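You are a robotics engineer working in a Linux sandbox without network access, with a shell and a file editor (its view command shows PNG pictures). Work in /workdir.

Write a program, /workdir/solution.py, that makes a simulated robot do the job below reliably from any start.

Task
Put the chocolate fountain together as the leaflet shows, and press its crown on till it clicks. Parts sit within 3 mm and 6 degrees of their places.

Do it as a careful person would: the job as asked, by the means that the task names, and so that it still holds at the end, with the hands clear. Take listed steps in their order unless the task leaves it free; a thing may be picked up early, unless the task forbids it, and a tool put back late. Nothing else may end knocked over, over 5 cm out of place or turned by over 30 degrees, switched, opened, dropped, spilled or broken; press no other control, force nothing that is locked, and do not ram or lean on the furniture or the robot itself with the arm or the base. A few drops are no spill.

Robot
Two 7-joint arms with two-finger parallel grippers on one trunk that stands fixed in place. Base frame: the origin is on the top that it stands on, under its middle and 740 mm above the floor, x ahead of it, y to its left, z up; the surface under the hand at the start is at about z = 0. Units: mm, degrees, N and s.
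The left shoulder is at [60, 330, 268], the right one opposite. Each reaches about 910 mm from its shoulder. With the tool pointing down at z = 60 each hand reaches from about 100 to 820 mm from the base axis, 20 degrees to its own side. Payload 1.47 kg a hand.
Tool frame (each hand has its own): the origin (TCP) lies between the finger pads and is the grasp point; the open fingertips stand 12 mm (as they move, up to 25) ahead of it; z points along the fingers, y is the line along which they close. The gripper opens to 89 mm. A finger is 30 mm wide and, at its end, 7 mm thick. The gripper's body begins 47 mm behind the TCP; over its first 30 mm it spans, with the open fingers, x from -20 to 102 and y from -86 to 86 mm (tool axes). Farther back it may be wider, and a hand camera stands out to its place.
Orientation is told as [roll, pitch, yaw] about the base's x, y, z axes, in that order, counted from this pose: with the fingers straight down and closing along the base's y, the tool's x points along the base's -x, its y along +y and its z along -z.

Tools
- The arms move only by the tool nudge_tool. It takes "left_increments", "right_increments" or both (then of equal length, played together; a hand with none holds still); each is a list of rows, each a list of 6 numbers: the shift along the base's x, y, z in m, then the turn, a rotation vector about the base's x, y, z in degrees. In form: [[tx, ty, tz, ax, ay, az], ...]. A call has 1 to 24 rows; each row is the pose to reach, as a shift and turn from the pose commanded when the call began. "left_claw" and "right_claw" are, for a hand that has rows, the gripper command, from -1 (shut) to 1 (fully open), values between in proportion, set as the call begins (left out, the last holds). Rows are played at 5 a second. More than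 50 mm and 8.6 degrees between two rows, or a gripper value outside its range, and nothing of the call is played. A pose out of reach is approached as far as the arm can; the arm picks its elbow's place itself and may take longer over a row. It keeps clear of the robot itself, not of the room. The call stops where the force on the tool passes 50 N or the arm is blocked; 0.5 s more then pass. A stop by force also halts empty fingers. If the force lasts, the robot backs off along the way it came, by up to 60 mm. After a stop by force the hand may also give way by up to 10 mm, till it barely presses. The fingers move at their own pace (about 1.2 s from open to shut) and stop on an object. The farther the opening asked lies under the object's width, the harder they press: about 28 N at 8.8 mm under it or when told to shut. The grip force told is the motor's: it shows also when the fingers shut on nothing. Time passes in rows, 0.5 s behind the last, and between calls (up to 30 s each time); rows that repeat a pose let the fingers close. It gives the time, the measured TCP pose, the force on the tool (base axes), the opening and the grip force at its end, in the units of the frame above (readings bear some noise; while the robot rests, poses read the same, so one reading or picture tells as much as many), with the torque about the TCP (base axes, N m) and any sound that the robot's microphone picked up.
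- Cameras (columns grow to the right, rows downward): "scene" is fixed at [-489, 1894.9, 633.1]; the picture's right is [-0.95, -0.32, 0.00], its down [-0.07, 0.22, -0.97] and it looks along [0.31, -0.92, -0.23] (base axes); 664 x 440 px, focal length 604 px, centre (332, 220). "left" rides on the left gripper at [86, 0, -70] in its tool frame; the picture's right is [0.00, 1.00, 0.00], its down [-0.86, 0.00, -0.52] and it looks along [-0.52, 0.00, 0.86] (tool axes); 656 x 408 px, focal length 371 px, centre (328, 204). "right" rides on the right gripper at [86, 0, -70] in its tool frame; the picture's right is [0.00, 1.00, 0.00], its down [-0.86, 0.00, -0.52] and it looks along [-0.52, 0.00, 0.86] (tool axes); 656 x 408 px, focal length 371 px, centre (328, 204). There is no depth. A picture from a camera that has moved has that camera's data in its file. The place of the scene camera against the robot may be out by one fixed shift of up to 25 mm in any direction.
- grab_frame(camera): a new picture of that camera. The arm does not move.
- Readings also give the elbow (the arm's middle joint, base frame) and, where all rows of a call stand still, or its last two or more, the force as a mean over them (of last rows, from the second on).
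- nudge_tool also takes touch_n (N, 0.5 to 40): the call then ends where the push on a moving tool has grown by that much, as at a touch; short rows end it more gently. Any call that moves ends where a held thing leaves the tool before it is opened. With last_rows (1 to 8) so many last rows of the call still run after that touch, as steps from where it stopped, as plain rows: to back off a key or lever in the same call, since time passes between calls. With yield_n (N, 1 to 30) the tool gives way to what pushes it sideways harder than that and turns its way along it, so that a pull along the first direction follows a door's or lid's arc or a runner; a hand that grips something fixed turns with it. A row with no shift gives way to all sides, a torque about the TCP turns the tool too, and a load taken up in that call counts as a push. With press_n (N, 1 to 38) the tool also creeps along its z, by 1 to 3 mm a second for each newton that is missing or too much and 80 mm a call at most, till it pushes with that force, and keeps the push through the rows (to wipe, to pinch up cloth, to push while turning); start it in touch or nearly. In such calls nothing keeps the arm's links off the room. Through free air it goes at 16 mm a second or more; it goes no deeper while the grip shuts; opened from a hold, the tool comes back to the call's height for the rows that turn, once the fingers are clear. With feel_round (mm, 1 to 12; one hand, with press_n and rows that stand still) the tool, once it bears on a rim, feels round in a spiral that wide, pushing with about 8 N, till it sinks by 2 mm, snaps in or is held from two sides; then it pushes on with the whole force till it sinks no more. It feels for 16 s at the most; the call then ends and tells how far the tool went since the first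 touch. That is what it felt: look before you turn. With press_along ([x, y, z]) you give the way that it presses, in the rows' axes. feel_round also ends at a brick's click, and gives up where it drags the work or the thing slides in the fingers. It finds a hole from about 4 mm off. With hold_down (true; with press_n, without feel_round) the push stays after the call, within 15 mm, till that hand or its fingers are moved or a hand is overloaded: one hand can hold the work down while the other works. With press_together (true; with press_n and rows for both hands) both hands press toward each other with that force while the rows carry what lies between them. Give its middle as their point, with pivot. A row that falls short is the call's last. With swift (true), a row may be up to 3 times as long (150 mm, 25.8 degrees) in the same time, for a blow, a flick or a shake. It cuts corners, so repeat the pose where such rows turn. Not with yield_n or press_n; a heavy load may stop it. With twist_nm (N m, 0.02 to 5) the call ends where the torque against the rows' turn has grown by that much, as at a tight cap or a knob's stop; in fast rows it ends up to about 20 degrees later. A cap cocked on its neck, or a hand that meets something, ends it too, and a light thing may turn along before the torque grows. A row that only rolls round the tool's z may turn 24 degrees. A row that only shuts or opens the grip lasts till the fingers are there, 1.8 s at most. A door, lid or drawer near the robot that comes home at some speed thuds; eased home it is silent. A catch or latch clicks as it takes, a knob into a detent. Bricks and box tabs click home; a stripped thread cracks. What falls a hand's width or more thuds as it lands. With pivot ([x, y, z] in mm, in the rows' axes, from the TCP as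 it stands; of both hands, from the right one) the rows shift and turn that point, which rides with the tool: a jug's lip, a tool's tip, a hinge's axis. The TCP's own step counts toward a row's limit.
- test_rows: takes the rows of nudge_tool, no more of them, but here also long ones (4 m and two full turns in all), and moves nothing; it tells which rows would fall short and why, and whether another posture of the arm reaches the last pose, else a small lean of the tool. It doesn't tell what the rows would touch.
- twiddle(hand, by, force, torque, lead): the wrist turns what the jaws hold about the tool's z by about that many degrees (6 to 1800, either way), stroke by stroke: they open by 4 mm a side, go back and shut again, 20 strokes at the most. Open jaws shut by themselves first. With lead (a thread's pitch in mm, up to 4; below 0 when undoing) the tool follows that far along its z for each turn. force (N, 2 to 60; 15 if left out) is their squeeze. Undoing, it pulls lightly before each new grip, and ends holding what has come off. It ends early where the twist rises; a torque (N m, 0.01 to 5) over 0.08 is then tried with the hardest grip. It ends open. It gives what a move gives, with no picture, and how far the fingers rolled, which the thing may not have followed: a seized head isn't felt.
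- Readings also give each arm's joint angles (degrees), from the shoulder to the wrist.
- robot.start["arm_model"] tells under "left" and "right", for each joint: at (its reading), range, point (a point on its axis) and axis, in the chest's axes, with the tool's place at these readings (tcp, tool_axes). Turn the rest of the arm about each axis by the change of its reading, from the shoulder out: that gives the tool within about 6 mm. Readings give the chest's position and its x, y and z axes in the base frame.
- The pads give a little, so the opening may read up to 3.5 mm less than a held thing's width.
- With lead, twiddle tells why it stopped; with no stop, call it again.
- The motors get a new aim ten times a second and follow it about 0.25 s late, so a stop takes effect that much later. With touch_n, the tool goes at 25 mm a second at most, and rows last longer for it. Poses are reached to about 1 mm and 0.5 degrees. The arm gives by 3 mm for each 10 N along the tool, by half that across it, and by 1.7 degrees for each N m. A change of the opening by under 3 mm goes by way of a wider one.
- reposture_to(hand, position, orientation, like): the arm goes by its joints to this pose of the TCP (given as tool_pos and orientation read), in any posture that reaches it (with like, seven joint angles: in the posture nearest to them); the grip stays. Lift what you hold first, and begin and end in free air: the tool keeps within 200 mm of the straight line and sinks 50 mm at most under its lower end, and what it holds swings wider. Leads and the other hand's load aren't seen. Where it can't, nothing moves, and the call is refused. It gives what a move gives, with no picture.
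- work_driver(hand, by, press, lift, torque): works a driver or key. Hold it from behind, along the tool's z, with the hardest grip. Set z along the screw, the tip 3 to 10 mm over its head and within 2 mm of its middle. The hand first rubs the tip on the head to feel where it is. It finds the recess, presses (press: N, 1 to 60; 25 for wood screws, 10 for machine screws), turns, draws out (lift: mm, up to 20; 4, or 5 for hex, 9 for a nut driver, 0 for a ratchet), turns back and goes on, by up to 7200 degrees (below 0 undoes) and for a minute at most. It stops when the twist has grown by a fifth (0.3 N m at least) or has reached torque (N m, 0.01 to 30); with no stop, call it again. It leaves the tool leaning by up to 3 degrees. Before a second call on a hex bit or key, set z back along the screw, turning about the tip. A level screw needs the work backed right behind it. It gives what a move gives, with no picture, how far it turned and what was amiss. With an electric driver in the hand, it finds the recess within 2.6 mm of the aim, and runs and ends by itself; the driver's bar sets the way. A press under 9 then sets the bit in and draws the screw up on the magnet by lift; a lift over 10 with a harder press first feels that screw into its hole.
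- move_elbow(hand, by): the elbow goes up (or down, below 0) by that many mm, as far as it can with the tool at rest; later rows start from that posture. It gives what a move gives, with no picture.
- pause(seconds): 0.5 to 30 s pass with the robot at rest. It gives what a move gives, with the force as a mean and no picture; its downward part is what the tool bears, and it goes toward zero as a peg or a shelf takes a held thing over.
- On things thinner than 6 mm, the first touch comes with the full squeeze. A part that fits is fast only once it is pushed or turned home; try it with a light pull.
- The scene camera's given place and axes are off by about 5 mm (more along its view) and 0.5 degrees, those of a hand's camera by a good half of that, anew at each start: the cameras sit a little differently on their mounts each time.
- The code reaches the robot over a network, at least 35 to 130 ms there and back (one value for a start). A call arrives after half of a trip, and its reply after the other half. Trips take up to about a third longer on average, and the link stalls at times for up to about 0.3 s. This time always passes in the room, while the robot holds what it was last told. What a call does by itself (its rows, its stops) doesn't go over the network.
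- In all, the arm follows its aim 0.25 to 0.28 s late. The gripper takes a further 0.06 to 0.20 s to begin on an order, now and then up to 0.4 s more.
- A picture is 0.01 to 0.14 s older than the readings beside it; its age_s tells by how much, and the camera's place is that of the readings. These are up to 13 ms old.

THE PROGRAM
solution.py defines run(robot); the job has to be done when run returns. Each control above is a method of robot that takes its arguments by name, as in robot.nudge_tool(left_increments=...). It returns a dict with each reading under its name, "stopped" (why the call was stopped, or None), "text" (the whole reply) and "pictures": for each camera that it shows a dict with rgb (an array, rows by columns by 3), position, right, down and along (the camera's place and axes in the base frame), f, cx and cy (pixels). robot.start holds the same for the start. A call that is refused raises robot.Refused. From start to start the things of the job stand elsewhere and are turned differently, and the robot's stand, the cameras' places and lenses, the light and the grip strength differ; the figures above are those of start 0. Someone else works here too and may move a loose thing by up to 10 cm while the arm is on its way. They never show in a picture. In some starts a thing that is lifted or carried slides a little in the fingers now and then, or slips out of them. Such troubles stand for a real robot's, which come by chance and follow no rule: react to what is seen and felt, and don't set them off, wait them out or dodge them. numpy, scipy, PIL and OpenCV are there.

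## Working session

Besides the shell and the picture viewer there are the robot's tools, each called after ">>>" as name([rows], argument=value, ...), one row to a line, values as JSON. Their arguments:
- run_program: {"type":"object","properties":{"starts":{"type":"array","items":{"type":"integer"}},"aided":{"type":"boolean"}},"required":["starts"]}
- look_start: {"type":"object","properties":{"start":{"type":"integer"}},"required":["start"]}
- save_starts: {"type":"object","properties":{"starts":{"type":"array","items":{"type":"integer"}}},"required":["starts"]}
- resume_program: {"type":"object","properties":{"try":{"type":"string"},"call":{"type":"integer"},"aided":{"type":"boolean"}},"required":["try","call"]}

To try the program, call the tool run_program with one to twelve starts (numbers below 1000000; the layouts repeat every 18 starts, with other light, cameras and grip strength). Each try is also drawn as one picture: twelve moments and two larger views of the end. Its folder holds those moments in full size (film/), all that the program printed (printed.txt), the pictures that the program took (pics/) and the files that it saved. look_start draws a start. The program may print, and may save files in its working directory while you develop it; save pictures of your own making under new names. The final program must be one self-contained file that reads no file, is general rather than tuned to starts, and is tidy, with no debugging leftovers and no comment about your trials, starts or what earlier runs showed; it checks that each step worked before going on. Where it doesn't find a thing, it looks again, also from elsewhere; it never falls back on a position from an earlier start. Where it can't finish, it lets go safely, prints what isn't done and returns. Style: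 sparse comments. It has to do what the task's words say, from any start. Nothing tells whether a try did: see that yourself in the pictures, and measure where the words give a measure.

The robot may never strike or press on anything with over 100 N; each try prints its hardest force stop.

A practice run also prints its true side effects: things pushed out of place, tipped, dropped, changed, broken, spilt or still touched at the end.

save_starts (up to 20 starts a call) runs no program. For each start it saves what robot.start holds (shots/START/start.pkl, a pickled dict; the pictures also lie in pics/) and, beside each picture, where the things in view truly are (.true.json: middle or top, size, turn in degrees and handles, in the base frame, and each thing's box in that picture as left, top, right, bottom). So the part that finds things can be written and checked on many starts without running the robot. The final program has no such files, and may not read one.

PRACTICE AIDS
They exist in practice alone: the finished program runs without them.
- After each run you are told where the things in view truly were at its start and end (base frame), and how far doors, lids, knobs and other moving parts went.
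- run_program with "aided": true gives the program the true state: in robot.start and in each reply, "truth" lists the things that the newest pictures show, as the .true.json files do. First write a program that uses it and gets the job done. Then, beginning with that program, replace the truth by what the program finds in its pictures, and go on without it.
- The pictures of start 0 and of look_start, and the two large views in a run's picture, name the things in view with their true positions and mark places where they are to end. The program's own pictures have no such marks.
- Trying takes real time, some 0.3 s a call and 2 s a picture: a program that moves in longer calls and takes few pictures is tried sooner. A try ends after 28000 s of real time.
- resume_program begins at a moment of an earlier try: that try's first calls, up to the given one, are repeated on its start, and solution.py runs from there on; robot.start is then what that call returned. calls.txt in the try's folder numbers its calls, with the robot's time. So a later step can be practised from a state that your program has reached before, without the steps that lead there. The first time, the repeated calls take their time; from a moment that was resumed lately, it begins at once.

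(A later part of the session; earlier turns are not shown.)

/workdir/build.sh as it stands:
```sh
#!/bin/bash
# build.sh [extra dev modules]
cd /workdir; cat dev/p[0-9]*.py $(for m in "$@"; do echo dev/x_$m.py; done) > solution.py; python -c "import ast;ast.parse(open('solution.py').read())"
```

```bash
cd /workdir && cat dev/p6_job.py dev/x_log.py dev/sum.py
```

```text
# --------------------------------------------------------------------- job

class Grip:
    """How a part is held and fitted. A hold is a lean, a point on the pads (tool x, and mm behind
    the fingertips) and that point's height on the part. The part's foot is clear of the fountain
    at the height hover, and its close fit begins at the height mouth."""

    def __init__(self, width, holds, hover, mouth):
        self.width, self.holds, self.hover, self.mouth = width, holds, hover, mouth
        self.opening = width + 26

    def tools(self, part, hold):
        """The tool poses, all round the part, that take it by this hold."""
        lean, x, inset, height = hold
        pad = np.array([x, 0, tip_reach(self.width) - inset])
        return [part @ Pose(UP * height - axes @ pad, axes)
                for axes in (attitude(yaw, lean) for yaw in YAWS)]


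# Leaning, the hand lets the column pass between its palm and its camera.
COLLAR_HOLD = (-42, -6, 2, 31)
GRIPS = {
    "basin": Grip(26, [(0, 0, 0, 5.5)], 170, 73),
    "auger": Grip(10, [(0, 0, 0, 128.5)], 125, 90),
    "column": Grip(34, [(0, 0, 0, 115), (-30, -2, 14, 133), (-55, 0, 14, 133)], 255, 74),
    "large tier": Grip(53, [COLLAR_HOLD], 245, 122),
    "medium tier": Grip(47, [COLLAR_HOLD], 245, 154),
    "small tier": Grip(41, [COLLAR_HOLD], 245, 190),
    "crown": Grip(54, [(-44, -7, 9, 27.5)], 255, 206),
}
APPROACH = 80.0
PROBES = np.vstack([np.zeros(3), circle(1.2, 0, 5), circle(2.5, 0, 7)])


def straightened(part):
    return Pose(part.place, None, part.name) if part.tilt < 2.5 else part


class Job(Finder):
    def __init__(self, robot):
        super().__init__(robot)
        self.anchors, self.origins = {}, {}
        self.measured = False

    def mark(self):
        """The part by which the fountain is best found from above."""
        return "basin" if "basin" in self.stack else "base"

    def centre(self):
        return self.parts["base"].place

    def foot(self, hand):
        return self.held(hand).place[2]

    # Taking a part

    def entries_at(self, hand, load, place, depth, near):
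        poses = [Pose(place, turn(2, yaw)) @ load.inverse() for yaw in YAWS]
        space = self.space(hand, GRIPS[load.name].opening, near, alone=True)
        return self.entries(hand, poses, depth, space, twist=load.name == "auger")

    def seat_entries(self, hand, load):
        seat = SEATS[load.name]
        return self.entries_at(hand, load, self.centre() + UP * seat, GRIPS[load.name].hover - seat,
                               self.stack)

    def reach_for(self, name):
        """Brings the best suited hand over a part. Returns the hand and its hold on the part."""
        part, grip = straightened(self.parts[name]), GRIPS[name]
        choices = []
        for hand, (rank, hold) in itertools.product(HANDS, enumerate(grip.holds)):
            tools = grip.tools(part, hold)
            high, costs, passing = self.entries(hand, tools, APPROACH,
                                                self.space(hand, grip.opening, [name], alone=True))
            if np.isfinite(costs).any():
                over, placing, _ = self.seat_entries(hand, tools[0].inverse() @ part)
                costs = costs + (placing + 0.5 * strain(high[:, None], over)).min(1, initial=np.inf)
                across = max(part.place[1] * (-1 if hand == "left" else 1), 0) / 150
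                choices.append((costs.min() + rank + across, hand, hold, (high, costs, passing)))
        cost, hand, hold, taking = min(choices, key=lambda c: c[0], default=(np.inf,) * 4)
        if not np.isfinite(cost):
            self.forget(name)
            raise Trouble(f"no hand can take the {name} to the fountain")
        self.arrive(hand, *taking)
        self.set_fingers(hand, grip.opening)
        return hand, hold

    def grasp_pose(self, hand, name, hold):
        """The tool pose for a hold that is nearest to the tool's attitude."""
        part = straightened(self.parts[name])
        return GRIPS[name].tools(part.moved(spin=part.axes[:, 2] * self.yaw(hand, part.axes)), hold)[0]

    def take(self, name):
        grip, shots, before = GRIPS[name], [], self.parts[name]
        hand, hold = self.reach_for(name)
        for allowed in (15, 5):
            shots.append(self.watch(hand, name))
            if distance(self.parts[name], before) > allowed:
                raise Trouble(f"the {name} has moved")
            before = self.parts[name]
            if len(shots) == 1:
                self.glide(hand, self.grasp_pose(hand, name, hold).moved(UP * 40), 12)
        self.note(self.spot(shots, before, 2) or before)
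        goal = self.grasp_pose(hand, name, hold)
        if self.glide(hand, goal, 4, touch=5):
            if np.linalg.norm(self.tool(hand).place - goal.place) > 4:
                raise Trouble(f"the fingers met something on the way to the {name}")
            self.rise(hand, 1.0)
        there = self.spot([self.look(hand)], self.parts[name], 8)
        if there and distance(there, self.parts[name]) > 5:
            raise Trouble(f"the {name} has moved")
        self.set_fingers(hand, 0)
        if abs(self.gap(hand) - grip.width) > 4:
            self.set_fingers(hand, grip.opening)
            raise Trouble(f"the fingers missed the {name}")
        self.origins[name] = self.parts.pop(name)
        load = self.tool(hand).inverse() @ self.origins[name]
        self.loads[hand] = load.moved((0, -load.at(hold[3])[1], 0))
        self.anchors[hand] = self.loads[hand], 1.0
        self.check_load(hand, self.look(hand))
        self.rise(hand, APPROACH, 12)
        return hand

    def check_load(self, hand, shot):
        """Measures how the part sits in the fingers, starting from how it was last known to."""
        anchor, usual = self.anchors[hand]
        part, others = shot.tool @ anchor, list(self.parts.values())
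        twists = freedom(part, across=2.0, up=2.0, tilt=1.5)
        found, share, _ = fit([shot], part, others, twists)
        if share < 0.8 * usual:
            y, axis, none = shot.tool.axes[:, 1], part.axes[:, 2], np.zeros(3)
            slides = grid((np.r_[np.cross(y, axis), none], 4, 0.8), (np.r_[axis, none], 14, 1.0),
                          (np.r_[none, y], 9, 1.0))
            slid = search([shot], part, others, slides, part.local(shot.tool.at(15))[2])
            slid, better, _ = fit([shot], slid, others, twists)
            if better > share + 0.05:
                found, share = slid, better
        if share > SURE:
            self.loads[hand] = shot.tool.inverse() @ found
            if usual == 1.0 or distance(found, part) > 1.5:
                self.anchors[hand] = self.loads[hand], share

    # Fitting a part

    def carry(self, hand, place, pace=25.0, touch=None):
        """Moves the held part, upright, till its foot is at a place."""
        part = self.held(hand)
        upright = part.moved(spin=unit(np.cross(part.axes[:, 2], UP)) * part.tilt)
        return self.glide(hand, Pose(place, upright.axes) @ self.loads[hand].inverse(), pace, touch)

    def inspect(self):
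        """Measures the fountain from two sides with a free hand."""
        name, shots = self.mark(), []
        if name not in self.parts:
            self.hunt(name)
        hand = self.free_hand(self.centre())
        for distances in ((230, 300), (160, 220, 280)):
            before = self.parts[name]
            self.view(hand, self.centre() + UP * 70, distances, self.other_yaws(hand) if shots else YAWS)
            shots.append(self.watch(hand, name))
        if distance(self.parts[name], before) > 5:
            raise Trouble("the fountain has moved")
        self.note(self.spot(shots, self.parts[name], 2) or self.parts[name])
        self.measured = True

    def bring(self, hand):
        """Brings the held part over the fountain."""
        postures, costs, passing = self.seat_entries(hand, self.loads[hand])
        # The basin hides the base from its own hand's camera, so the other hand looks on.
        if self.loads[hand].name == "basin" and np.isfinite(costs).any():
            needed = self.balls(hand, passing[np.argmin(costs + self.effort(hand, postures))])
            self.park(other(hand), needed, viewpoints(self.centre() + UP * 40, (330, 420), (10, 25)))
        self.arrive(hand, postures, costs, passing)

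    def aim(self, hand):
        """Measures the held part and the fountain under it, and lines the two up."""
        name = self.loads[hand].name
        for _ in range(5):
            shot = self.look(hand)
            self.check_load(hand, shot)
            if name == "basin":
                seen = self.spot([self.look(other(hand))], self.parts["base"], 12)
                there = seen and distance(seen, self.parts["base"]) < 7
            else:
                mark = self.parts["column" if "column" in self.stack else "basin"]
                others = self.things()
                seen, share, _ = max((fit([shot], guess, others, freedom(mark)) for guess in (
                    mark, search([shot], mark, others, shifts(14, 0.7)))), key=lambda f: f[1])
                there = share > SURE
                if there:
                    self.note(seen)
            if not there:
                self.measured = False
                raise Trouble("the fountain has moved")
            part = self.held(hand)
            if np.linalg.norm((part.place - self.centre())[:2]) < 2 and part.tilt < 1.5:
                return
            self.carry(hand, self.centre() + UP * (GRIPS[name].hover - 10), 6)
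        raise Trouble(f"the {name} cannot be lined up")

    def insert(self, hand):
        """Lowers the held part onto its seat, feeling round where it catches."""
        name = self.loads[hand].name
        grip, seat = GRIPS[name], SEATS[name]
        for count, probes in enumerate((PROBES[:6], PROBES[:6], PROBES)):
            way = -1 if count % 2 else 1
            self.aim(hand)
            if name == "auger":
                self.swivel(hand, -55 * way)
            caught = self.carry(hand, self.centre() + UP * (grip.mouth + 8), 4, touch=4)
            for probe in probes:
                if caught:
                    self.rise(hand, 3)
                height = self.foot(hand) if caught else grip.mouth + 5
                self.carry(hand, self.centre() + probe + UP * height, 3)
                caught = self.carry(hand, self.centre() + probe + UP * (seat - 4), 3, touch=3)
                engaging = name == "auger" and self.foot(hand) < grip.mouth + 2
                if engaging:
                    self.engage(hand, way)
                for force in (7, 10, 12):
                    if seat + 2.5 < self.foot(hand) < grip.mouth - 3:
                        self.press(hand, seat - 4, force)
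                if self.foot(hand) < seat + 4:
                    return
                if engaging:
                    break
            self.rise(hand, grip.hover - 10 - self.foot(hand), 10)
        raise Trouble(f"the {name} does not go on")

    def press(self, hand, height, force, pace=2.0):
        """Pushes the held part straight down, till its foot is at a height or the force is felt."""
        self.glide(hand, self.tool(hand).moved(UP * (height - self.foot(hand))), pace, force)

    def swivel(self, hand, angle, pace=5.0, **options):
        """Turns the held part about its upright axis."""
        pivot = self.held(hand).place - self.tool(hand).place
        count = int(abs(angle) / pace) + 1
        rows = [(0, 0, 0, 0, 0, angle * k / count) for k in range(1, count + 1)]
        return self.nudge(hand, rows, pivot=pivot.tolist(), **options)

    def engage(self, hand, way):
        """Turns the auger on the drive till its socket takes the square."""
        for _ in range(2):
            if self.swivel(hand, way * 55, 3.0, press_n=4, twist_nm=0.08):
                break
        if self.foot(hand) < GRIPS["auger"].mouth - 3:
            self.swivel(hand, -way * 8, 3.0)

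    def release(self, hand):
        part = self.held(hand)
        del self.loads[hand]
        self.parts[part.name] = part
        self.set_fingers(hand, GRIPS[part.name].opening)
        near = [p for p in self.parts.values() if np.linalg.norm((p.place - part.place)[:2]) < 30]
        top = max(p.at(p.shape.height)[2] for p in near)
        self.rise(hand, top + 60 - self.tool(hand).place[2], 15)

    def add(self, name):
        """One attempt at putting a part on the fountain."""
        if not self.measured:
            self.inspect()
        if name not in [part.name for part in self.things()]:
            self.hunt(name)
        hand = next(iter(self.loads), None) or self.take(name)
        self.bring(hand)
        self.insert(hand)
        if name == "crown" and not self.clicked:
            self.press(hand, self.foot(hand) - 5, 10, 0.7)
        self.release(hand)
        self.spot([self.look(hand)], self.parts[name], 4)
        self.stack.append(name)
        self.note(self.parts["base"])

    def recover(self):
        """Lets things come to rest, and lifts the hands clear."""
        for step in (lambda: self.call("pause", seconds=2), lambda: self.back_off("left"),
                     lambda: self.back_off("right")):
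            with contextlib.suppress(Trouble):
                step()

    def persist(self, step, *arguments):
        for _ in range(8):
            try:
                return step(*arguments)
            except Trouble as trouble:
                print(f"Trying again: {trouble}.")
                self.recover()
        raise Hopeless("too many attempts failed")

    def assemble(self):
        self.persist(self.survey)
        for name in GRIPS:
            self.persist(self.add, name)


def run(robot):
    job = Job(robot)
    try:
        job.assemble()
    except Hopeless as reason:
        print(f"Not done: {reason}.")


import pickle,time,sys,builtins,traceback
np.set_printoptions(precision=1,suppress=True,linewidth=200)
_F=[]
def log(*a):
    if not _F: _F.append(open('log.txt','w',buffering=1))
    builtins.print(*a,file=_F[0])
def print(*a): builtins.print(*a); log('>>',*a)
TRUTH={}
def _true(n):
    for k,t in TRUTH.items():
        if n in k and 'tray' not in k: return t
_D=[0]; _N=[0]
def _fmt(a):
    if isinstance(a,Pose): return f'{a.name or ""}{a.place.round(1).tolist()}t{a.tilt:.1f}'
    if isinstance(a,(str,int,bool)) or a is None: return str(a)
    if isinstance(a,float): return f'{a:.1f}'
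    if isinstance(a,np.ndarray) and a.size<4: return str(a.round(1).tolist())
    return '.'
def _wrap(cls,name):
    f=getattr(cls,name)
    def g(self,*a,**k):
        log('  '*_D[0]+f'[{self.reading["time"]:.0f}] {name}('+','.join(_fmt(x) for x in a)+')'); _D[0]+=1; t0=time.process_time()
        try:
            o=f(self,*a,**k)
            if name=='candidates': log('  '*_D[0]+'=',*[_fmt(p)+'!'*bool(pl) for p,pl in o[:4]],'true',(_true(a[1]) or {}).get('centre'))
            if name in('confirm','seated','is_seated','lying'): log('  '*_D[0]+'=',_fmt(o))
            return o
        finally:
            _D[0]-=1
            if time.process_time()-t0>8 and _D[0]>0: log('  '*_D[0]+f'  ({name} cpu {time.process_time()-t0:.1f})')
    setattr(cls,name,g)
for _n in 'survey add take reach_for watch inspect bring aim insert engage release back_off park hunt confirm candidates press_crown set_down seated is_seated lying finish give_up'.split():
    if hasattr(Job,_n): _wrap(Job,_n)
_call=Cell.call
def call(self,control,**k):
    old=self.reading
    try: return _call(self,control,**k)
    except self.robot.Refused as e: log('REFUSED',e); raise
    finally:
        r=self.reading
        if r is not old and control!='pause':
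            h=k.get('hand') or ('left' if 'left_increments' in k else 'right')
            ex=' | '.join(l for l in r['text'].split('chest axes')[1].split('\n')[1:] if not l.startswith('stopped'))
            st=(r['stopped'] or '').replace('the force on the tool changed by as much as was asked','TOUCH').split('; the commanded')[0]
            log('  '*_D[0]+f'{control[:3]} {h[0]}',r[h+'_tool_pos'],r[h+'_orientation'],'F',r[h+'_ft_force'],'gap',r[h+'_finger_gap'],
                  (np.round(r[h+'_joint angles']).astype(int).tolist() if control[0]=='r' else ''),(f'foot {self.held(h).place.round(1)}' if h in self.loads else ''),('Tz %.2f'%r[h+'_wrist_torque'][2] if 'pivot' in k else ''),st,ex)
Cell.call=call
_look=Cell.look
def look(self,hand):
    grab=self.robot.grab_frame; box={}
    class R:
        def grab_frame(_,**k): box['o']=grab(**k); return box['o']
    real=self.robot; self.robot=R()
    try: shot=_look(self,hand)
    finally: self.robot=real
    now={t['name']:t for t in box['o'].get('truth') or []}; TRUTH.update(now); _N[0]+=1; shot.n=_N[0]
    tag=sys._getframe(1).f_code.co_name
    pickle.dump(dict(box['o']['pictures'][hand],cam=hand,truth=dict(TRUTH),fresh=list(now),read={k:v for k,v in self.reading.items() if k not in('pictures','truth')},mount=self.mounts[hand].copy(),
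        things=[(p.name,p.place,p.axes) for p in self.things()],held=[l.name for l in self.loads.values()],stack=list(self.stack),anchors={h:(a[0].place,a[0].axes,a[1]) for h,a in self.anchors.items()}),open('%03d_%s.pkl'%(_N[0],tag),'wb'))
    return shot
Cell.look=look
_fit=fit
def fit(shots,part,*a,**k):
    o=_fit(shots,part,*a,**k); t=_true(part.name); f=sys._getframe(1); tags=[]
    while f and len(tags)<4:
        if f.f_code.co_name not in('g','<genexpr>','<listcomp>','measure','spot'): tags.append(f.f_code.co_name)
        f=f.f_back
    if tags[0]!='candidates':
        log('  '*_D[0]+f'~{tags[0]} #{shots[-1].n}',_fmt(o[0]),f'share {o[1]:.2f} n {o[2]}',*(('err',o[0].middle-t['centre'],'tilt',t['tilt'],'yaw',t['yaw']) if t else ()))
    return o
_cal=calibrate
def calibrate(shots,*a):
    o=_cal(shots,*a); log('  '*_D[0]+'mount',[[round(float(v),2) for v in s.mount] for s in shots[:2]]); return o
_run=run
def run(robot):
    t0=time.process_time()
    try: _run(robot)
    except Exception: log(traceback.format_exc()); raise
    log(f'cpu {time.process_time()-t0:.0f}')
import sys,re,glob
for d in sys.argv[1:]:
    L=open(d+'/log.txt').read().split('\n'); out=[]
    for l in L:
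        s=l.strip()
        if re.match(r'(~|=|nud|rep|mount|AID|\(|\[\d+\] )',s):
            m=re.match(r'\[(\d+)\] (add|aim|hunt|confirm|set_down|press_crown|inspect|finish|give_up|lying)\((.*?)[,)\[]',s)
            if m: out.append({'add':f'\n  {m[1]}s {m[3]}:','aim':'a','confirm':'c','hunt':f'hunt({m[3]})'}.get(m[2],m[2]))
            if 'TOUCH' in s: out.append('t')
            if 'heard' in s: out.append('['+s[s.index('heard'):][:40]+']')
            m=re.search(r'stopped[^|]*',s)
            if m and 'TOUCH' not in m[0] and 'torque grew' not in m[0]: out.append('['+m[0][:150]+']')
        elif s: out.append('<<'+s[:170]+'>>')
    print(d,' '.join(out))
```

```bash
cd /workdir && cat dev/p3a_vis.py dev/p3b_find.py && ./build.sh log
```

```text
# ------------------------------------------------------------------- parts

def circle(r, z, count):
    a = np.linspace(0, 2 * np.pi, count, endpoint=False)
    return np.c_[r * np.cos(a), r * np.sin(a), np.full(count, z)]


class Shape:
    """A solid of revolution: its section as (r, z) corners, and the rims that show as edges."""

    CELL = 0.25

    def __init__(self, section, rims, flight=None, bulging=False):
        self.section = np.array(section, float)
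        self.rims = np.array(rims, float)
        self.flight, self.bulging = flight, bulging
        self.radius, self.height = self.section.max(0)
        solid = np.zeros((int(self.height / self.CELL) + 20, int(self.radius / self.CELL) + 20), "u1")
        cv2.fillPoly(solid, [np.round(self.section / self.CELL).astype("i4") + [0, 8]], 1)
        self.solid = cv2.erode(solid, np.ones((3, 3), "u1")).astype(bool)

    def hides(self, points, eye, skip=0.0):
        """Which points this body hides from the eye, all in its own frame."""
        ray = unit(eye - points)
        middle = ((UP * self.height / 2 - points) * ray).sum(1)
        size = np.hypot(self.radius, self.height / 2)
        run = middle[:, None] + np.arange(-size, size, 1.0)
        at = points[:, None] + run[..., None] * ray[:, None]
        col = (np.hypot(at[..., 0], at[..., 1]) / self.CELL + 0.5).astype(int)
        row = (at[..., 2] / self.CELL + 8.5).astype(int)
        rows, cols = self.solid.shape
        inside = self.solid[np.clip(row, 0, rows - 1), np.minimum(col, cols - 1)]
        return (inside & (run > skip)).any(1)

    def edges(self, eye, spacing):
        """Points and tangents of the edges that the eye sees, in the body's frame."""
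        points, tangents = [], []
        for r, z in self.rims:
            points.append(circle(r, z, max(12, int(2 * np.pi * r / spacing))))
            tangents.append(np.cross(UP, points[-1]))
        for before, corner, after in zip(self.section, self.section[1:], self.section[2:]):
            if self.bulging and corner[0] > 20 and np.abs(self.rims - corner).sum(1).min() > 1:
                ring = circle(*corner, int(2 * np.pi * corner[0] / spacing))
                out, up = (ring[:, :2] / corner[0]) @ eye[:2] - corner[0], eye[2] - corner[1]
                facing = [dz * out - dr * up > 0 for dr, dz in (corner - before, after - corner)]
                points.append(ring[facing[0] != facing[1]])
                tangents.append(np.cross(UP, points[-1]))
        for p, q in zip(self.section[:-1], self.section[1:]):
            (dr, dz), length = q - p, np.linalg.norm(q - p)
            if dz < 3 or length < 6:
                continue
            r, z = np.linspace(p, q, max(2, int(length / spacing)) + 2)[1:-1].T
            graze = (r[0] + dr / dz * (eye[2] - z[0])) / max(np.hypot(*eye[:2]), 1e-6)
            if abs(graze) < 0.9:
                for a in np.arctan2(eye[1], eye[0]) + np.arccos(graze) * np.array([1, -1]):
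                    points.append(np.c_[r * np.cos(a), r * np.sin(a), z])
                    tangents.append(np.tile([dr * np.cos(a), dr * np.sin(a), dz], (len(r), 1)))
        if self.flight:
            r, pitch, low, high = self.flight
            z = np.arange(low, high, spacing * pitch / (2 * np.pi * r))
            a = 2 * np.pi * (z - high) / pitch
            points.append(np.c_[r * np.cos(a), r * np.sin(a), z])
            tangents.append(np.c_[-np.sin(a), np.cos(a), np.full(len(z), pitch / (2 * np.pi * r))])
        points, tangents = np.vstack(points), unit(np.vstack(tangents))
        seen = ~self.hides(points, eye, 0.8)
        if self.flight:
            seen &= ~self.flight_hides(points, eye)
        return points[seen], tangents[seen]

    def flight_hides(self, points, eye):
        r, pitch, low, high = self.flight
        at = points[:, None] + np.arange(2, 120, 0.7)[:, None] * unit(eye - points)[:, None]
        over = wrap(at[..., 2] - high - np.arctan2(at[..., 1], at[..., 0]) * pitch / (2 * np.pi), pitch)
        return ((np.abs(over) < 1) & (np.hypot(at[..., 0], at[..., 1]) < r - 0.6)
                & (at[..., 2] > low) & (at[..., 2] < high)).any(1)


def tier_shape(radius, bore, knee, *creases):
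    collar = bore + 3
    return Shape([(radius - 2, 0), (radius, 0), knee, (collar, 23), (collar, 38), (bore, 38),
                  (bore, 16), (knee[0] - 3, knee[1] - 3)],
                 [(radius, 0), (collar - 0.1, 37.8), (bore, 38), (bore, 16), *creases])


SHAPES = {
    "base": Shape([(0, 0), (70.4, 0), (71, 4), (70.2, 35), (61.8, 56), (8.7, 56), (8.7, 72.5),
                   (7.7, 74), (4.2, 74), (4.2, 90), (0, 90)],
                  [(61.8, 56), (70.4, 0), (8.7, 56), (7.7, 74)], bulging=True),
    "basin": Shape([(9.5, 0), (60, 0), (76, 12), (86, 37), (84, 37), (74, 13), (59, 3), (13, 3),
                    (13, 18), (9.5, 18)], [(86, 37), (12.6, 18), (9.5, 18)]),
    "auger": Shape([(0, 0), (10, 0), (10, 18), (4.9, 18), (4.9, 146), (0, 146)],
                   [(4.7, 145.5), (10, 18), (10, 0)], flight=(12, 18, 22, 126)),
    "column": Shape([(14, 0), (26, 0), (26, 46), (23, 46), (23, 78), (20, 78), (20, 110), (17, 110),
                     (17, 146), (14, 146)],
                    [(16.6, 146), (14, 146), (20, 109), (23, 77), (26, 45), (26, 0)]),
    "large tier": tier_shape(64, 23.5, (55, 14)),
    "medium tier": tier_shape(52, 20.5, (44, 15)),
    "small tier": tier_shape(41, 17.5, (34.8, 16), (34.8, 16)),
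    "crown": Shape([(17.5, 0), (21, 0), (21, 18), (27, 28), (26, 28), (13.5, 14), (13.5, 10),
                    (17.5, 10)], [(26.7, 27.7), (13.5, 11), (21.3, 0)]),
}
# The height of each part's foot in the finished fountain, in the order of assembly.
SEATS = {"base": 0, "basin": 56, "auger": 74, "column": 60, "large tier": 90, "medium tier": 122,
         "small tier": 152, "crown": 196}


def cover(part):
    """Spheres that hold the part."""
    radius, height = part.shape.radius, part.shape.height
    if radius < 30:
        ends = min(radius / 2, height / 3)
        return beads(part.at(ends), part.at(height - ends), radius + 2)
    centres = np.vstack([circle(radius - 17, 17, int(radius / 6)), UP * 20])
    return np.c_[part.point(centres), np.full(len(centres), 21)]


def drums(part):
    """Upright cylinders (x, y, r, top) that hold the part."""
    x, y, z = part.place
    if part.tilt > 8:
        return [(x, y, r, z + r) for x, y, z, r in cover(part)]
    if part.name == "base":
        return [(x, y, 72, z + 56), (x, y, 10, z + 90)]
    return [(x, y, part.shape.radius, z + part.shape.height)]


# ------------------------------------------------------------------ seeing

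CAMERA = Pose((86, 0, -70), turn(1, -31.1) @ turn(2, 90))
MOUNT_SPREAD = np.array([2.5, 2.5, 4.0, 0.4, 0.4, 0.4])
# Straight edges of a fully open finger, in the tool frame.
FINGER_EDGES = np.array([[(10, 44.4, 10.42), (-11, 44.4, 10.42)], [(-14.06, 44.4, 6), (-14.06, 44.4, -8)],
                         [(14, 48, 11.84), (14, 50.4, 11.84)], [(15, 52.18, 7), (15, 52.18, -5)],
                         [(15, 53.23, -10), (15, 53.23, -18)]])


def sample(image, uv):
    flat = uv.reshape(-1, 2).astype("f4")
    grid = np.resize(flat, (len(flat) // 1024 + 1, 1024, 2))
    out = cv2.remap(image, grid, None, cv2.INTER_LINEAR)
    return out.reshape(-1, *image.shape[2:])[:len(flat)].reshape(uv.shape[:-1] + image.shape[2:])


def edge_field(tone, grain=None):
    """Edge directions as doubled angles, about one long on a clear edge, and the picture's grain."""
    gx, gy = (cv2.Sobel(tone, cv2.CV_32F, *d, scale=1 / 8) for d in ((1, 0), (0, 1)))
    xx, yy, xy = (cv2.transform(g, np.full((1, 3), 1 / 3)) for g in (gx * gx, gy * gy, gx * gy))
    grain = grain or max(float(np.sqrt(np.median(xx + yy))), 0.004)
    return np.dstack([xx - yy, 2 * xy]) / (xx + yy + (2.5 * grain) ** 2)[..., None], grain


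class Shot:
    """A picture. The mount is that camera's correction: a shift and a turn in its own axes."""

    def __init__(self, picture, tool, mount, robot_balls):
        self.rgb = np.asarray(picture["rgb"])
        self.tool, self.nominal = tool, tool @ CAMERA
        self.focal, self.centre = picture["f"], np.array([picture["cx"], picture["cy"]]) - 0.5
        self.mount, self.robot_balls = mount, robot_balls
        self.tone = cv2.GaussianBlur(np.log(self.rgb.astype("f4") + 25), None, 0.7)
        self.field, self.grain = edge_field(self.tone)

    def camera(self):
        return self.nominal.point(self.mount[:3]), self.nominal.axes @ from_vector(self.mount[3:])

    def project(self, points):
        eye, axes = self.camera()
        p = (points - eye) @ axes
        return self.centre + self.focal * p[..., :2] / np.maximum(p[..., 2:], 1e-3)

    def shows(self, points):
        """Which points lie in the picture and are not behind the robot."""
        eye = self.camera()[0]
        uv = self.project(points)
        seen = ((uv > 3) & (uv < np.array(self.rgb.shape[1::-1]) - 4)).all(-1)
        offset, radius = self.robot_balls[:, :3] - eye, self.robot_balls[:, 3]
        room = (offset ** 2).sum(1) - radius ** 2
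        near = (room > 0) & (offset @ self.nominal.axes[:, 2] > 20)
        ray = points[seen] - eye
        along = unit(ray) @ offset[near].T
        seen[seen] = ~((along > np.sqrt(room[near]))
                       & (along < np.linalg.norm(ray, axis=1)[:, None] + radius[near])).any(1)
        return seen

    def open_view(self, known):
        """A mask of the pixels that look down on the bench, past the robot and the known parts."""
        rows, cols = self.rgb.shape[:2]
        eye, axes = self.camera()
        uv = np.mgrid[:rows:4, :cols:4][::-1].reshape(2, -1).T + 1.5
        rays = np.c_[(uv - self.centre) / self.focal, np.ones(len(uv))] @ axes.T
        seen = self.shows(eye + rays * eye[2] / np.maximum(-rays[:, 2:], 0.3)) & (rays[:, 2] < -0.3)
        mask = cv2.resize(seen.reshape(-1, (cols + 3) // 4).astype("f4"), (cols, rows))
        for part in known:
            skin = part.point(np.vstack([circle(r + 3, z, 24) for r, z in part.shape.section]))
            if ((skin - eye) @ axes[:, 2] > 10).all():
                cv2.fillConvexPoly(mask, cv2.convexHull(self.project(skin).astype("i4")), 0)
        return mask

    def scale(self, point):
        """Millimetres per pixel at a point."""
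        return np.linalg.norm(point - self.nominal.place) / self.focal

    def outline(self, part, others=(), pixels=4.0):
        """The part's visible edge points in its own frame, and their normals in the picture."""
        eye = self.camera()[0]
        points, tangents = part.shape.edges(part.local(eye), pixels * self.scale(part.middle))
        world = part.point(points)
        seen = self.shows(world)
        for other in others:
            near = seen & (np.linalg.norm(np.cross(unit(world - eye), other.middle - eye), axis=1)
                           < np.hypot(other.shape.radius, other.shape.height / 2))
            if other.name != part.name and near.any():
                seen[near] = ~other.shape.hides(other.local(world[near]), other.local(eye))
        return points[seen], self.normals(part, points[seen], tangents[seen])

    def fingers(self):
        """The outline of the open fingers, in the tool frame."""
        ends = np.concatenate([FINGER_EDGES, FINGER_EDGES * [1, -1, 1]])
        points = np.linspace(ends[:, 0], ends[:, 1], 12).reshape(-1, 3)
        return points, self.normals(self.tool, points, np.tile(unit(ends[:, 1] - ends[:, 0]), (12, 1)))

    def normals(self, pose, points, tangents):
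        along = self.project(pose.point(points + 0.2 * tangents)) - self.project(pose.point(points))
        return unit(along)[:, ::-1] * [-1, 1]

    def agreement(self, uv, normals):
        """How well edges at these pixels run as the normals say, from -1 to 1."""
        doubled = np.stack([normals[:, 0] ** 2 - normals[:, 1] ** 2, 2 * normals.prod(1)], -1)
        return (sample(self.field, uv) * doubled).sum(-1)

    def trace(self, uv, normals, reach):
        """Offsets along the normals to the nearest good edges, and the edges' weights."""
        offsets = np.arange(-reach - 1, reach + 1.01, 0.5)
        line = uv[:, None] + offsets[:, None] * normals[:, None]
        along = normals[:, None, ::-1] * [-1, 1]
        tone = sum(sample(self.tone, line + k * along) for k in (-1.5, 0, 1.5)) / 3
        step = np.sqrt(((tone[:, 2:] - tone[:, :-2]) ** 2).mean(2))
        peak = (step[:, 1:-1] >= step[:, 2:]) & (step[:, 1:-1] >= step[:, :-2])
        merit = peak * np.sqrt(step[:, 1:-1]) * np.exp(-(offsets[2:-2] / reach) ** 2)
        best, rows = merit.argmax(1), np.arange(len(uv))
        a, b, c = (step[rows, best + k] for k in range(3))
        offset = offsets[best + 2] + 0.25 * (a - c) / np.minimum(a - 2 * b + c, -1e-9)
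        fitting = np.maximum(self.agreement(uv + offset[:, None] * normals, normals), 0)
        return offset, (merit.max(1) > 0) * fitting


def grid(*spans):
    """All twists (shift, turn) on a grid; a span is a direction, a reach and a step."""
    twists = np.zeros((1, 6))
    for direction, reach, step in spans:
        line = np.arange(-int(reach / step), int(reach / step) + 1)[:, None] * step * direction
        twists = (twists[:, None] + line).reshape(-1, 6)
    return twists


def shifts(reach, step, height=0.0):
    x, y, z = np.eye(6)[:3]
    return grid((x, reach, step), (y, reach, step), (z, height, 1.0))


def search(shots, part, others, twists, pivot=0.0, any_phase=False):
    """The part moved by the twist that makes its edges agree best with the pictures."""
    spins = from_vector(twists[:, 3:]).transpose(0, 2, 1)
    best = -np.inf, part
    for phase in range(0, 360, 30) if any_phase and part.shape.flight else (0,):
        trial, total = part.moved(spin=part.axes[:, 2] * phase), np.zeros(len(twists))
        for shot in shots:
            points, normals = shot.outline(trial, others, 6.0)
            lever = trial.point(points) - trial.at(pivot)
            for i in range(0, len(twists) if len(points) else 0, 2000):
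                world = lever @ spins[i:i + 2000] + (trial.at(pivot) + twists[i:i + 2000, None, :3])
                total[i:i + 2000] += shot.agreement(shot.project(world), normals).sum(1)
        if total.max() > best[0]:
            twist = twists[total.argmax()]
            best = total.max(), trial.moved(twist[:3], twist[3:], pivot)
    return best[1]


class Tracing:
    """The edges of one part as found in one picture."""

    def __init__(self, shot, part, outline, reach):
        self.shot = shot
        self.points, self.normals = outline
        uv = shot.project(part.point(self.points))
        offset, self.weights = (shot.trace(uv, self.normals, reach) if len(uv)
                                else (np.zeros(0), np.zeros(0)))
        self.found = (uv * self.normals).sum(1) + offset

    def misses(self, part):
        return (self.shot.project(part.point(self.points)) * self.normals).sum(1) - self.found

    def support(self, part):
        return (self.weights * np.exp(-(self.misses(part) / 1.2) ** 2)).sum()


def solve(misses, weights, x, width):
    """Robust least squares for a nearly linear problem whose unknowns are of size one."""
    miss = misses(x)
    slope = np.stack([(misses(x + 0.02 * e) - miss) / 0.02 for e in np.eye(len(x))], 1)
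    step = np.zeros(len(x))
    for k in np.geomspace(3, 1, 10):
        # Neighbouring edge points err alike, so each counts as if it were two pixels unsure.
        w = weights / (1 + ((miss + slope @ step) / (k * width)) ** 2) / 4
        step = -np.linalg.solve(slope.T @ (slope * w[:, None]) + np.eye(len(x)),
                                slope.T @ (w * miss) + x)
    return x + step


def freedom(part, across=10.0, up=0.0, tilt=0.0):
    """The twists by which a part's pose is unsure."""
    rows = np.vstack([np.diag([across, across, up, 0, 0, 0]), np.c_[np.zeros((3, 3)), part.axes.T]
                      * [[tilt], [tilt], [20.0 if part.shape.flight else 0.0]]])
    return rows[rows.any(1)]


def fit(shots, part, others, twists, reaches=(3.0, 2.0, 1.5)):
    """Fits a part to pictures. Returns it, the share of its edges found, and their count."""
    def shifted(x):
        return part.moved(*np.split(x @ twists, 2), part.shape.height / 2)

    def misses(x):
        trial = shifted(x)
        return np.concatenate([t.misses(trial) for t in tracings])

    x = np.zeros(len(twists))
    for reach in reaches:
        trial = shifted(x)
        tracings = [Tracing(shot, trial, shot.outline(trial, others), reach) for shot in shots]
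        count = sum(len(t.points) for t in tracings)
        if count < 12:
            return part, 0.0, count
        x = solve(misses, np.concatenate([t.weights for t in tracings]), x, reach / 3)
    return shifted(x), sum(t.support(shifted(x)) for t in tracings) / count, count


def calibrate(shots, parts, reaches):
    """Fits the cameras' mounts, in place, to the open fingers and to parts in the pictures."""
    mounts = list({id(shot.mount): shot.mount for shot in shots}.values())
    twists = [freedom(part, up=0.3 if part.name == "base" else 2.0) for part in parts]
    cuts = np.cumsum([6] * len(mounts) + [len(t) for t in twists])

    def apply(x):
        pieces = np.split(x, cuts[:-1])
        for mount, piece in zip(mounts, pieces):
            mount[:] = piece * MOUNT_SPREAD
        return [part.moved(*np.split(piece @ t, 2))
                for part, t, piece in zip(parts, twists, pieces[len(mounts):])]

    def misses(x):
        poses = apply(x) + [shot.tool for shot in shots]
        return np.concatenate([tracing.misses(poses[i]) for i, tracing in tracings])

    x = np.r_[np.ravel(mounts / MOUNT_SPREAD), np.zeros(cuts[-1] - 6 * len(mounts))]
    for reach in reaches:
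        placed = apply(x)
        tracings = [(i, Tracing(shot, part, shot.outline(part, placed), reach))
                    for i, part in enumerate(placed) for shot in shots]
        tracings += [(len(parts) + i, Tracing(shot, shot.tool, shot.fingers(), reach))
                     for i, shot in enumerate(shots)]
        weights = [t.weights * (1 if i < len(parts) else 4) for i, t in tracings]
        x = solve(misses, np.concatenate(weights), x, reach / 3)
    return apply(x)


# The bench as a map: its corner, its cell and its size in cells along x and y.
MAP_CORNER, MAP_CELL, MAP_SIZE = np.array([-60.0, -690.0]), 1.5, (420, 920)


def plan_view(shot, mask, height):
    """The picture's edge field on the map at a height, and the mask on the same map."""
    eye, axes = shot.camera()
    lens = np.array([[shot.focal, 0, shot.centre[0]], [0, shot.focal, shot.centre[1]], [0, 0, 1]])
    warp = lens @ axes.T @ np.c_[np.eye(3, 2) * MAP_CELL, np.r_[MAP_CORNER, height] - eye]
    flags = cv2.INTER_LINEAR | cv2.WARP_INVERSE_MAP
    tone = cv2.warpPerspective(shot.tone, warp, MAP_SIZE, flags=flags, borderMode=cv2.BORDER_REPLICATE)
    seen = cv2.warpPerspective(mask, warp, MAP_SIZE, flags=flags)
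    return np.dstack([edge_field(tone, shot.grain)[0] * seen[..., None], seen])


def likely_places(shots, part, known, taken, count):
    """The places, outside the taken circles (x, y, r), where the pictures show most of an
    upright part's rims, and how much of them."""
    shape, masks = part.shape, [shot.open_view(known) for shot in shots]
    rims = list(shape.rims) + [(shape.flight[0], z) for z in range(30, 125, 13) if shape.flight]
    total, whole = np.zeros((3,) + MAP_SIZE[::-1], "f4"), 0.0
    for r, z in rims:
        view = sum(plan_view(shot, mask, z + part.place[2]) for shot, mask in zip(shots, masks))
        span = np.arange(-int(r / MAP_CELL) - 3, int(r / MAP_CELL) + 4) * MAP_CELL
        offset = span + 1j * span[:, None]
        ring = np.exp(-((np.abs(offset) - r) / 1.8) ** 2) / np.sqrt(r)
        doubled = ring * np.exp(2j * np.angle(offset))
        whole += ring.sum()
        for k, kernel in enumerate((doubled.real, doubled.imag, ring)):
            total[k] += cv2.filter2D(view[..., k], -1, kernel, borderType=cv2.BORDER_CONSTANT)
    merit = (total[0] + total[1]) / (total[2] + 0.5 * whole)
    rows, cols = np.nonzero((merit == cv2.dilate(merit, np.ones((11, 11)))) & (merit > 0.05))
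    places, merit = MAP_CORNER + MAP_CELL * np.c_[cols, rows], merit[rows, cols]
    for x, y, r in taken:
        free = np.linalg.norm(places - (x, y), axis=1) > 0.8 * (r + shape.radius)
        places, merit = places[free], merit[free]
    return [(Pose((*places[i], part.place[2]), None, part.name), merit[i])
            for i in np.argsort(-merit)[:count]]
```

>>> run_program(starts=[0,6,8,9,10,11], aided=true)

```text
start 0: the program ran to its end; ended at 300 s after 206 calls; force stops 0; side effects: cf column is still touched; picture: runs/015_start0/film.png
truly, at the start (base frame, mm): fountain base middle [275.0, -73.0, 45.0], turned -136.0 degrees; fountain basin middle [385.0, 190.0, 23.0], turned 90.0 degrees; auger middle [253.0, 110.0, 81.0], turned 90.0 degrees; fountain column middle [168.0, 302.0, 73.0], turned -125.0 degrees; large tier middle [403.0, -320.0, 23.0], turned 90.0 degrees; medium tier middle [277.0, -417.0, 23.0], turned 90.0 degrees; small tier middle [76.0, -130.0, 19.0], turned 7.0 degrees; fountain crown middle [248.0, -533.0, 14.0], turned 54.0 degrees; fountain leaflet middle [610.0, -97.0, 133.0], turned -88.0 degrees; orange t-shirt middle [618.0, -503.0, 36.0]; tier tray middle [345.0, -365.0, 6.0], turned -90.0 degrees; basin tray middle [345.0, 185.0, 12.0], turned -90.0 degrees; green t-shirt middle [612.0, 317.0, 32.0]
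truly, at the end (base frame, mm): fountain base middle [275.0, -73.0, 45.0], turned -136.0 degrees; fountain basin middle [276.0, -73.0, 75.0], turned 60.0 degrees; auger middle [275.0, -73.0, 147.0], turned 46.0 degrees; fountain column middle [278.0, -74.0, 349.0], turned -65.0 degrees; large tier middle [403.0, -320.0, 23.0], turned 90.0 degrees; medium tier middle [277.0, -417.0, 23.0], turned 90.0 degrees; small tier middle [76.0, -130.0, 19.0], turned 7.0 degrees; fountain crown middle [248.0, -533.0, 14.0], turned 54.0 degrees; tier tray middle [345.0, -365.0, 6.0], turned -90.0 degrees
Trying again: the fountain has moved.
Trying again: the fountain has moved.
Trying again: the fountain has moved.
Trying again: the fountain has moved.
Trying again: the fountain has moved.
Trying again: the fountain has moved.
Trying again: the fountain has moved.
Trying again: the fountain has moved.
Not done: too many attempts failed.

start 6: the program ran to its end; ended at 395 s after 270 calls; force stops 0; side effects: none; picture: runs/015_start6/film.png
truly, at the start (base frame, mm): fountain base middle [359.0, -32.0, 45.0], turned 28.0 degrees; fountain basin middle [369.0, 200.0, 23.0], turned -85.0 degrees; auger middle [231.0, 153.0, 81.0], turned 93.0 degrees; fountain column middle [206.0, 301.0, 77.0], turned 70.0 degrees; large tier middle [403.0, -270.0, 23.0], turned 90.0 degrees; medium tier middle [277.0, -367.0, 23.0], turned 90.0 degrees; small tier middle [136.0, -112.0, 19.0], turned -95.0 degrees; fountain crown middle [425.0, -393.0, 18.0], turned 90.0 degrees; tier tray middle [345.0, -315.0, 6.0], turned -90.0 degrees; fountain leaflet middle [600.0, -18.0, 133.0], turned -89.0 degrees; basin tray middle [320.0, 232.0, 12.0], turned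 -87.0 degrees; orange t-shirt middle [618.0, -453.0, 36.0]
truly, at the end (base frame, mm): fountain base middle [359.0, -32.0, 45.0], turned 28.0 degrees; fountain basin middle [359.0, -31.0, 75.0], turned -115.0 degrees; auger middle [360.0, -31.0, 147.0], turned 118.0 degrees; fountain column middle [359.0, -31.0, 133.0], turned 85.0 degrees; large tier middle [359.0, -30.0, 109.0], turned 123.0 degrees; medium tier middle [360.0, -31.0, 141.0], turned 180.0 degrees; small tier middle [359.0, -30.0, 171.0], turned -64.0 degrees; fountain crown middle [359.0, -31.0, 210.0], turned 105.0 degrees; fountain leaflet middle [600.0, -18.0, 133.0], turned -89.0 degrees; basin tray middle [320.0, 232.0, 12.0], turned -87.0 degrees; tier tray middle [345.0, -315.0, 6.0], turned -90.0 degrees
Trying again: the column is not where it was.
Trying again: the fountain has moved.
Trying again: the crown has moved.

start 8: the program ran to its end; ended at 346 s after 208 calls; force stops 0; side effects: none; picture: runs/015_start8/film.png
truly, at the start (base frame, mm): fountain base middle [349.0, 80.0, 45.0], turned -16.0 degrees; fountain basin middle [371.0, 405.0, 23.0], turned 92.0 degrees; auger middle [241.0, 321.0, 81.0], turned 92.0 degrees; fountain column middle [311.0, 224.0, 73.0], turned 117.0 degrees; large tier middle [403.0, -120.0, 23.0], turned 90.0 degrees; medium tier middle [277.0, -217.0, 23.0], turned 90.0 degrees; small tier middle [102.0, 63.0, 19.0], turned -93.0 degrees; fountain crown middle [63.0, -143.0, 14.0], turned -65.0 degrees; basin tray middle [331.0, 398.0, 12.0], turned -88.0 degrees; tier tray middle [345.0, -165.0, 6.0], turned -90.0 degrees; fountain leaflet middle [613.0, 99.0, 133.0], turned -92.0 degrees
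truly, at the end (base frame, mm): fountain base middle [349.0, 80.0, 45.0], turned -16.0 degrees; fountain basin middle [348.0, 79.0, 75.0], turned 17.0 degrees; auger middle [348.0, 80.0, 147.0], turned 75.0 degrees; fountain column middle [348.0, 79.0, 133.0], turned 117.0 degrees; large tier middle [347.0, 79.0, 109.0], turned 105.0 degrees; medium tier middle [348.0, 78.0, 141.0], turned 180.0 degrees; small tier middle [348.0, 78.0, 171.0], turned -154.0 degrees; fountain crown middle [348.0, 79.0, 210.0], turned 10.0 degrees; fountain leaflet middle [613.0, 99.0, 133.0], turned -92.0 degrees; tier tray middle [345.0, -165.0, 6.0], turned -90.0 degrees; basin tray middle [331.0, 399.0, 12.0], turned -88.0 degrees

start 9: the program ran to its end; ended at 390 s after 251 calls; force stops 0; side effects: none; picture: runs/015_start9/film.png
truly, at the start (base frame, mm): fountain base middle [193.0, 138.0, 45.0], turned 170.0 degrees; fountain basin middle [365.0, 465.0, 23.0], turned -172.0 degrees; auger middle [235.0, 318.0, 81.0], turned 96.0 degrees; fountain column middle [422.0, 205.0, 73.0], turned 59.0 degrees; large tier middle [377.0, 60.0, 19.0], turned -159.0 degrees; medium tier middle [277.0, -217.0, 23.0], turned 90.0 degrees; small tier middle [366.0, -343.0, 19.0], turned 45.0 degrees; fountain crown middle [164.0, -29.0, 14.0], turned -91.0 degrees; fountain leaflet middle [610.0, 160.0, 133.0], turned -87.0 degrees; tier tray middle [345.0, -165.0, 6.0], turned -90.0 degrees; basin tray middle [318.0, 403.0, 12.0], turned -84.0 degrees; orange t-shirt middle [618.0, -303.0, 36.0]; green t-shirt middle [612.0, 517.0, 32.0]
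truly, at the end (base frame, mm): fountain base middle [193.0, 138.0, 45.0], turned 170.0 degrees; fountain basin middle [193.0, 138.0, 75.0], turned 15.0 degrees; auger middle [193.0, 137.0, 147.0], turned 170.0 degrees; fountain column middle [193.0, 137.0, 133.0], turned 53.0 degrees; large tier middle [193.0, 138.0, 109.0], turned -126.0 degrees; medium tier middle [193.0, 137.0, 141.0], turned 180.0 degrees; small tier middle [193.0, 137.0, 171.0], turned 105.0 degrees; fountain crown middle [193.0, 137.0, 210.0], turned -90.0 degrees; basin tray middle [318.0, 403.0, 12.0], turned -84.0 degrees; tier tray middle [345.0, -165.0, 6.0], turned -90.0 degrees
Trying again: the small tier slipped out of the fingers.

start 10: the program ran to its end; ended at 379 s after 244 calls; force stops 0; side effects: none; picture: runs/015_start10/film.png
truly, at the start (base frame, mm): fountain base middle [258.0, 43.0, 45.0], turned -79.0 degrees; fountain basin middle [356.0, 349.0, 23.0], turned 88.0 degrees; auger middle [221.0, 275.0, 81.0], turned 88.0 degrees; fountain column middle [265.0, 172.0, 73.0], turned -89.0 degrees; large tier middle [366.0, -166.0, 23.0], turned 90.0 degrees; medium tier middle [224.0, -264.0, 23.0], turned 66.0 degrees; small tier middle [218.0, -128.0, 23.0], turned -166.0 degrees; fountain crown middle [475.0, -414.0, 14.0], turned 44.0 degrees; tier tray middle [308.0, -211.0, 6.0], turned -90.0 degrees; basin tray middle [316.0, 346.0, 12.0], turned -92.0 degrees; fountain leaflet middle [597.0, 38.0, 133.0], turned -86.0 degrees
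truly, at the end (base frame, mm): fountain basin middle [257.0, 42.0, 75.0], turned 58.0 degrees; auger middle [257.0, 43.0, 147.0], turned 12.0 degrees; fountain column middle [257.0, 42.0, 133.0], turned -108.0 degrees; large tier middle [258.0, 42.0, 109.0], turned 134.0 degrees; medium tier middle [258.0, 41.0, 141.0], turned 171.0 degrees; small tier middle [257.0, 41.0, 171.0], turned -163.0 degrees; fountain crown middle [257.0, 42.0, 210.0], turned 72.0 degrees; basin tray middle [316.0, 346.0, 12.0], turned -92.0 degrees; tier tray middle [308.0, -211.0, 6.0], turned -90.0 degrees; fountain leaflet middle [597.0, 38.0, 133.0], turned -86.0 degrees
Trying again: the auger is not where it was.

start 11: the program ran to its end; ended at 165 s after 123 calls; force stops 0; side effects: cf basin is still touched; picture: runs/015_start11/film.png
truly, at the start (base frame, mm): fountain base middle [170.0, -5.0, 45.0], turned 139.0 degrees; fountain basin middle [321.0, 276.0, 23.0], turned 95.0 degrees; auger middle [196.0, 186.0, 81.0], turned 95.0 degrees; fountain column middle [204.0, 447.0, 73.0], turned 7.0 degrees; large tier middle [353.0, -220.0, 23.0], turned 90.0 degrees; medium tier middle [227.0, -317.0, 23.0], turned 90.0 degrees; small tier middle [215.0, -195.0, 23.0], turned 90.0 degrees; fountain crown middle [92.0, -189.0, 14.0], turned -75.0 degrees; orange t-shirt middle [568.0, -403.0, 36.0]; fountain leaflet middle [560.0, 27.0, 133.0], turned -90.0 degrees; tier tray middle [295.0, -265.0, 6.0], turned -90.0 degrees; basin tray middle [282.0, 268.0, 12.0], turned -85.0 degrees
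truly, at the end (base frame, mm): fountain base middle [170.0, -5.0, 45.0], turned 139.0 degrees; fountain basin middle [434.0, 211.0, 374.0], turned 63.0 degrees; auger middle [196.0, 186.0, 81.0], turned 95.0 degrees; fountain column middle [204.0, 447.0, 73.0], turned 7.0 degrees; large tier middle [353.0, -220.0, 23.0], turned 90.0 degrees; medium tier middle [227.0, -317.0, 23.0], turned 90.0 degrees; small tier middle [215.0, -195.0, 23.0], turned 90.0 degrees; fountain crown middle [92.0, -189.0, 14.0], turned -75.0 degrees; fountain leaflet middle [560.0, 27.0, 133.0], turned -90.0 degrees; tier tray middle [295.0, -265.0, 6.0], turned -90.0 degrees; orange t-shirt middle [568.0, -403.0, 36.0]; basin tray middle [282.0, 268.0, 12.0], turned -85.0 degrees; green t-shirt middle [561.0, 417.0, 32.0]
truly, parts that move: second window sash turns from 0 (shut) to 80 (open) degrees: 0 at the start, 0 to 0 on the way, 0 at the end
Trying again: the base is not where it was.
Trying again: the fountain has moved.
Trying again: the left arm finds no way.
Trying again: the fountain has moved.
Trying again: the left arm finds no way.
Trying again: the left arm finds no way.
Trying again: the left arm finds no way.
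Trying again: the left arm finds no way.
Not done: too many attempts failed.
```

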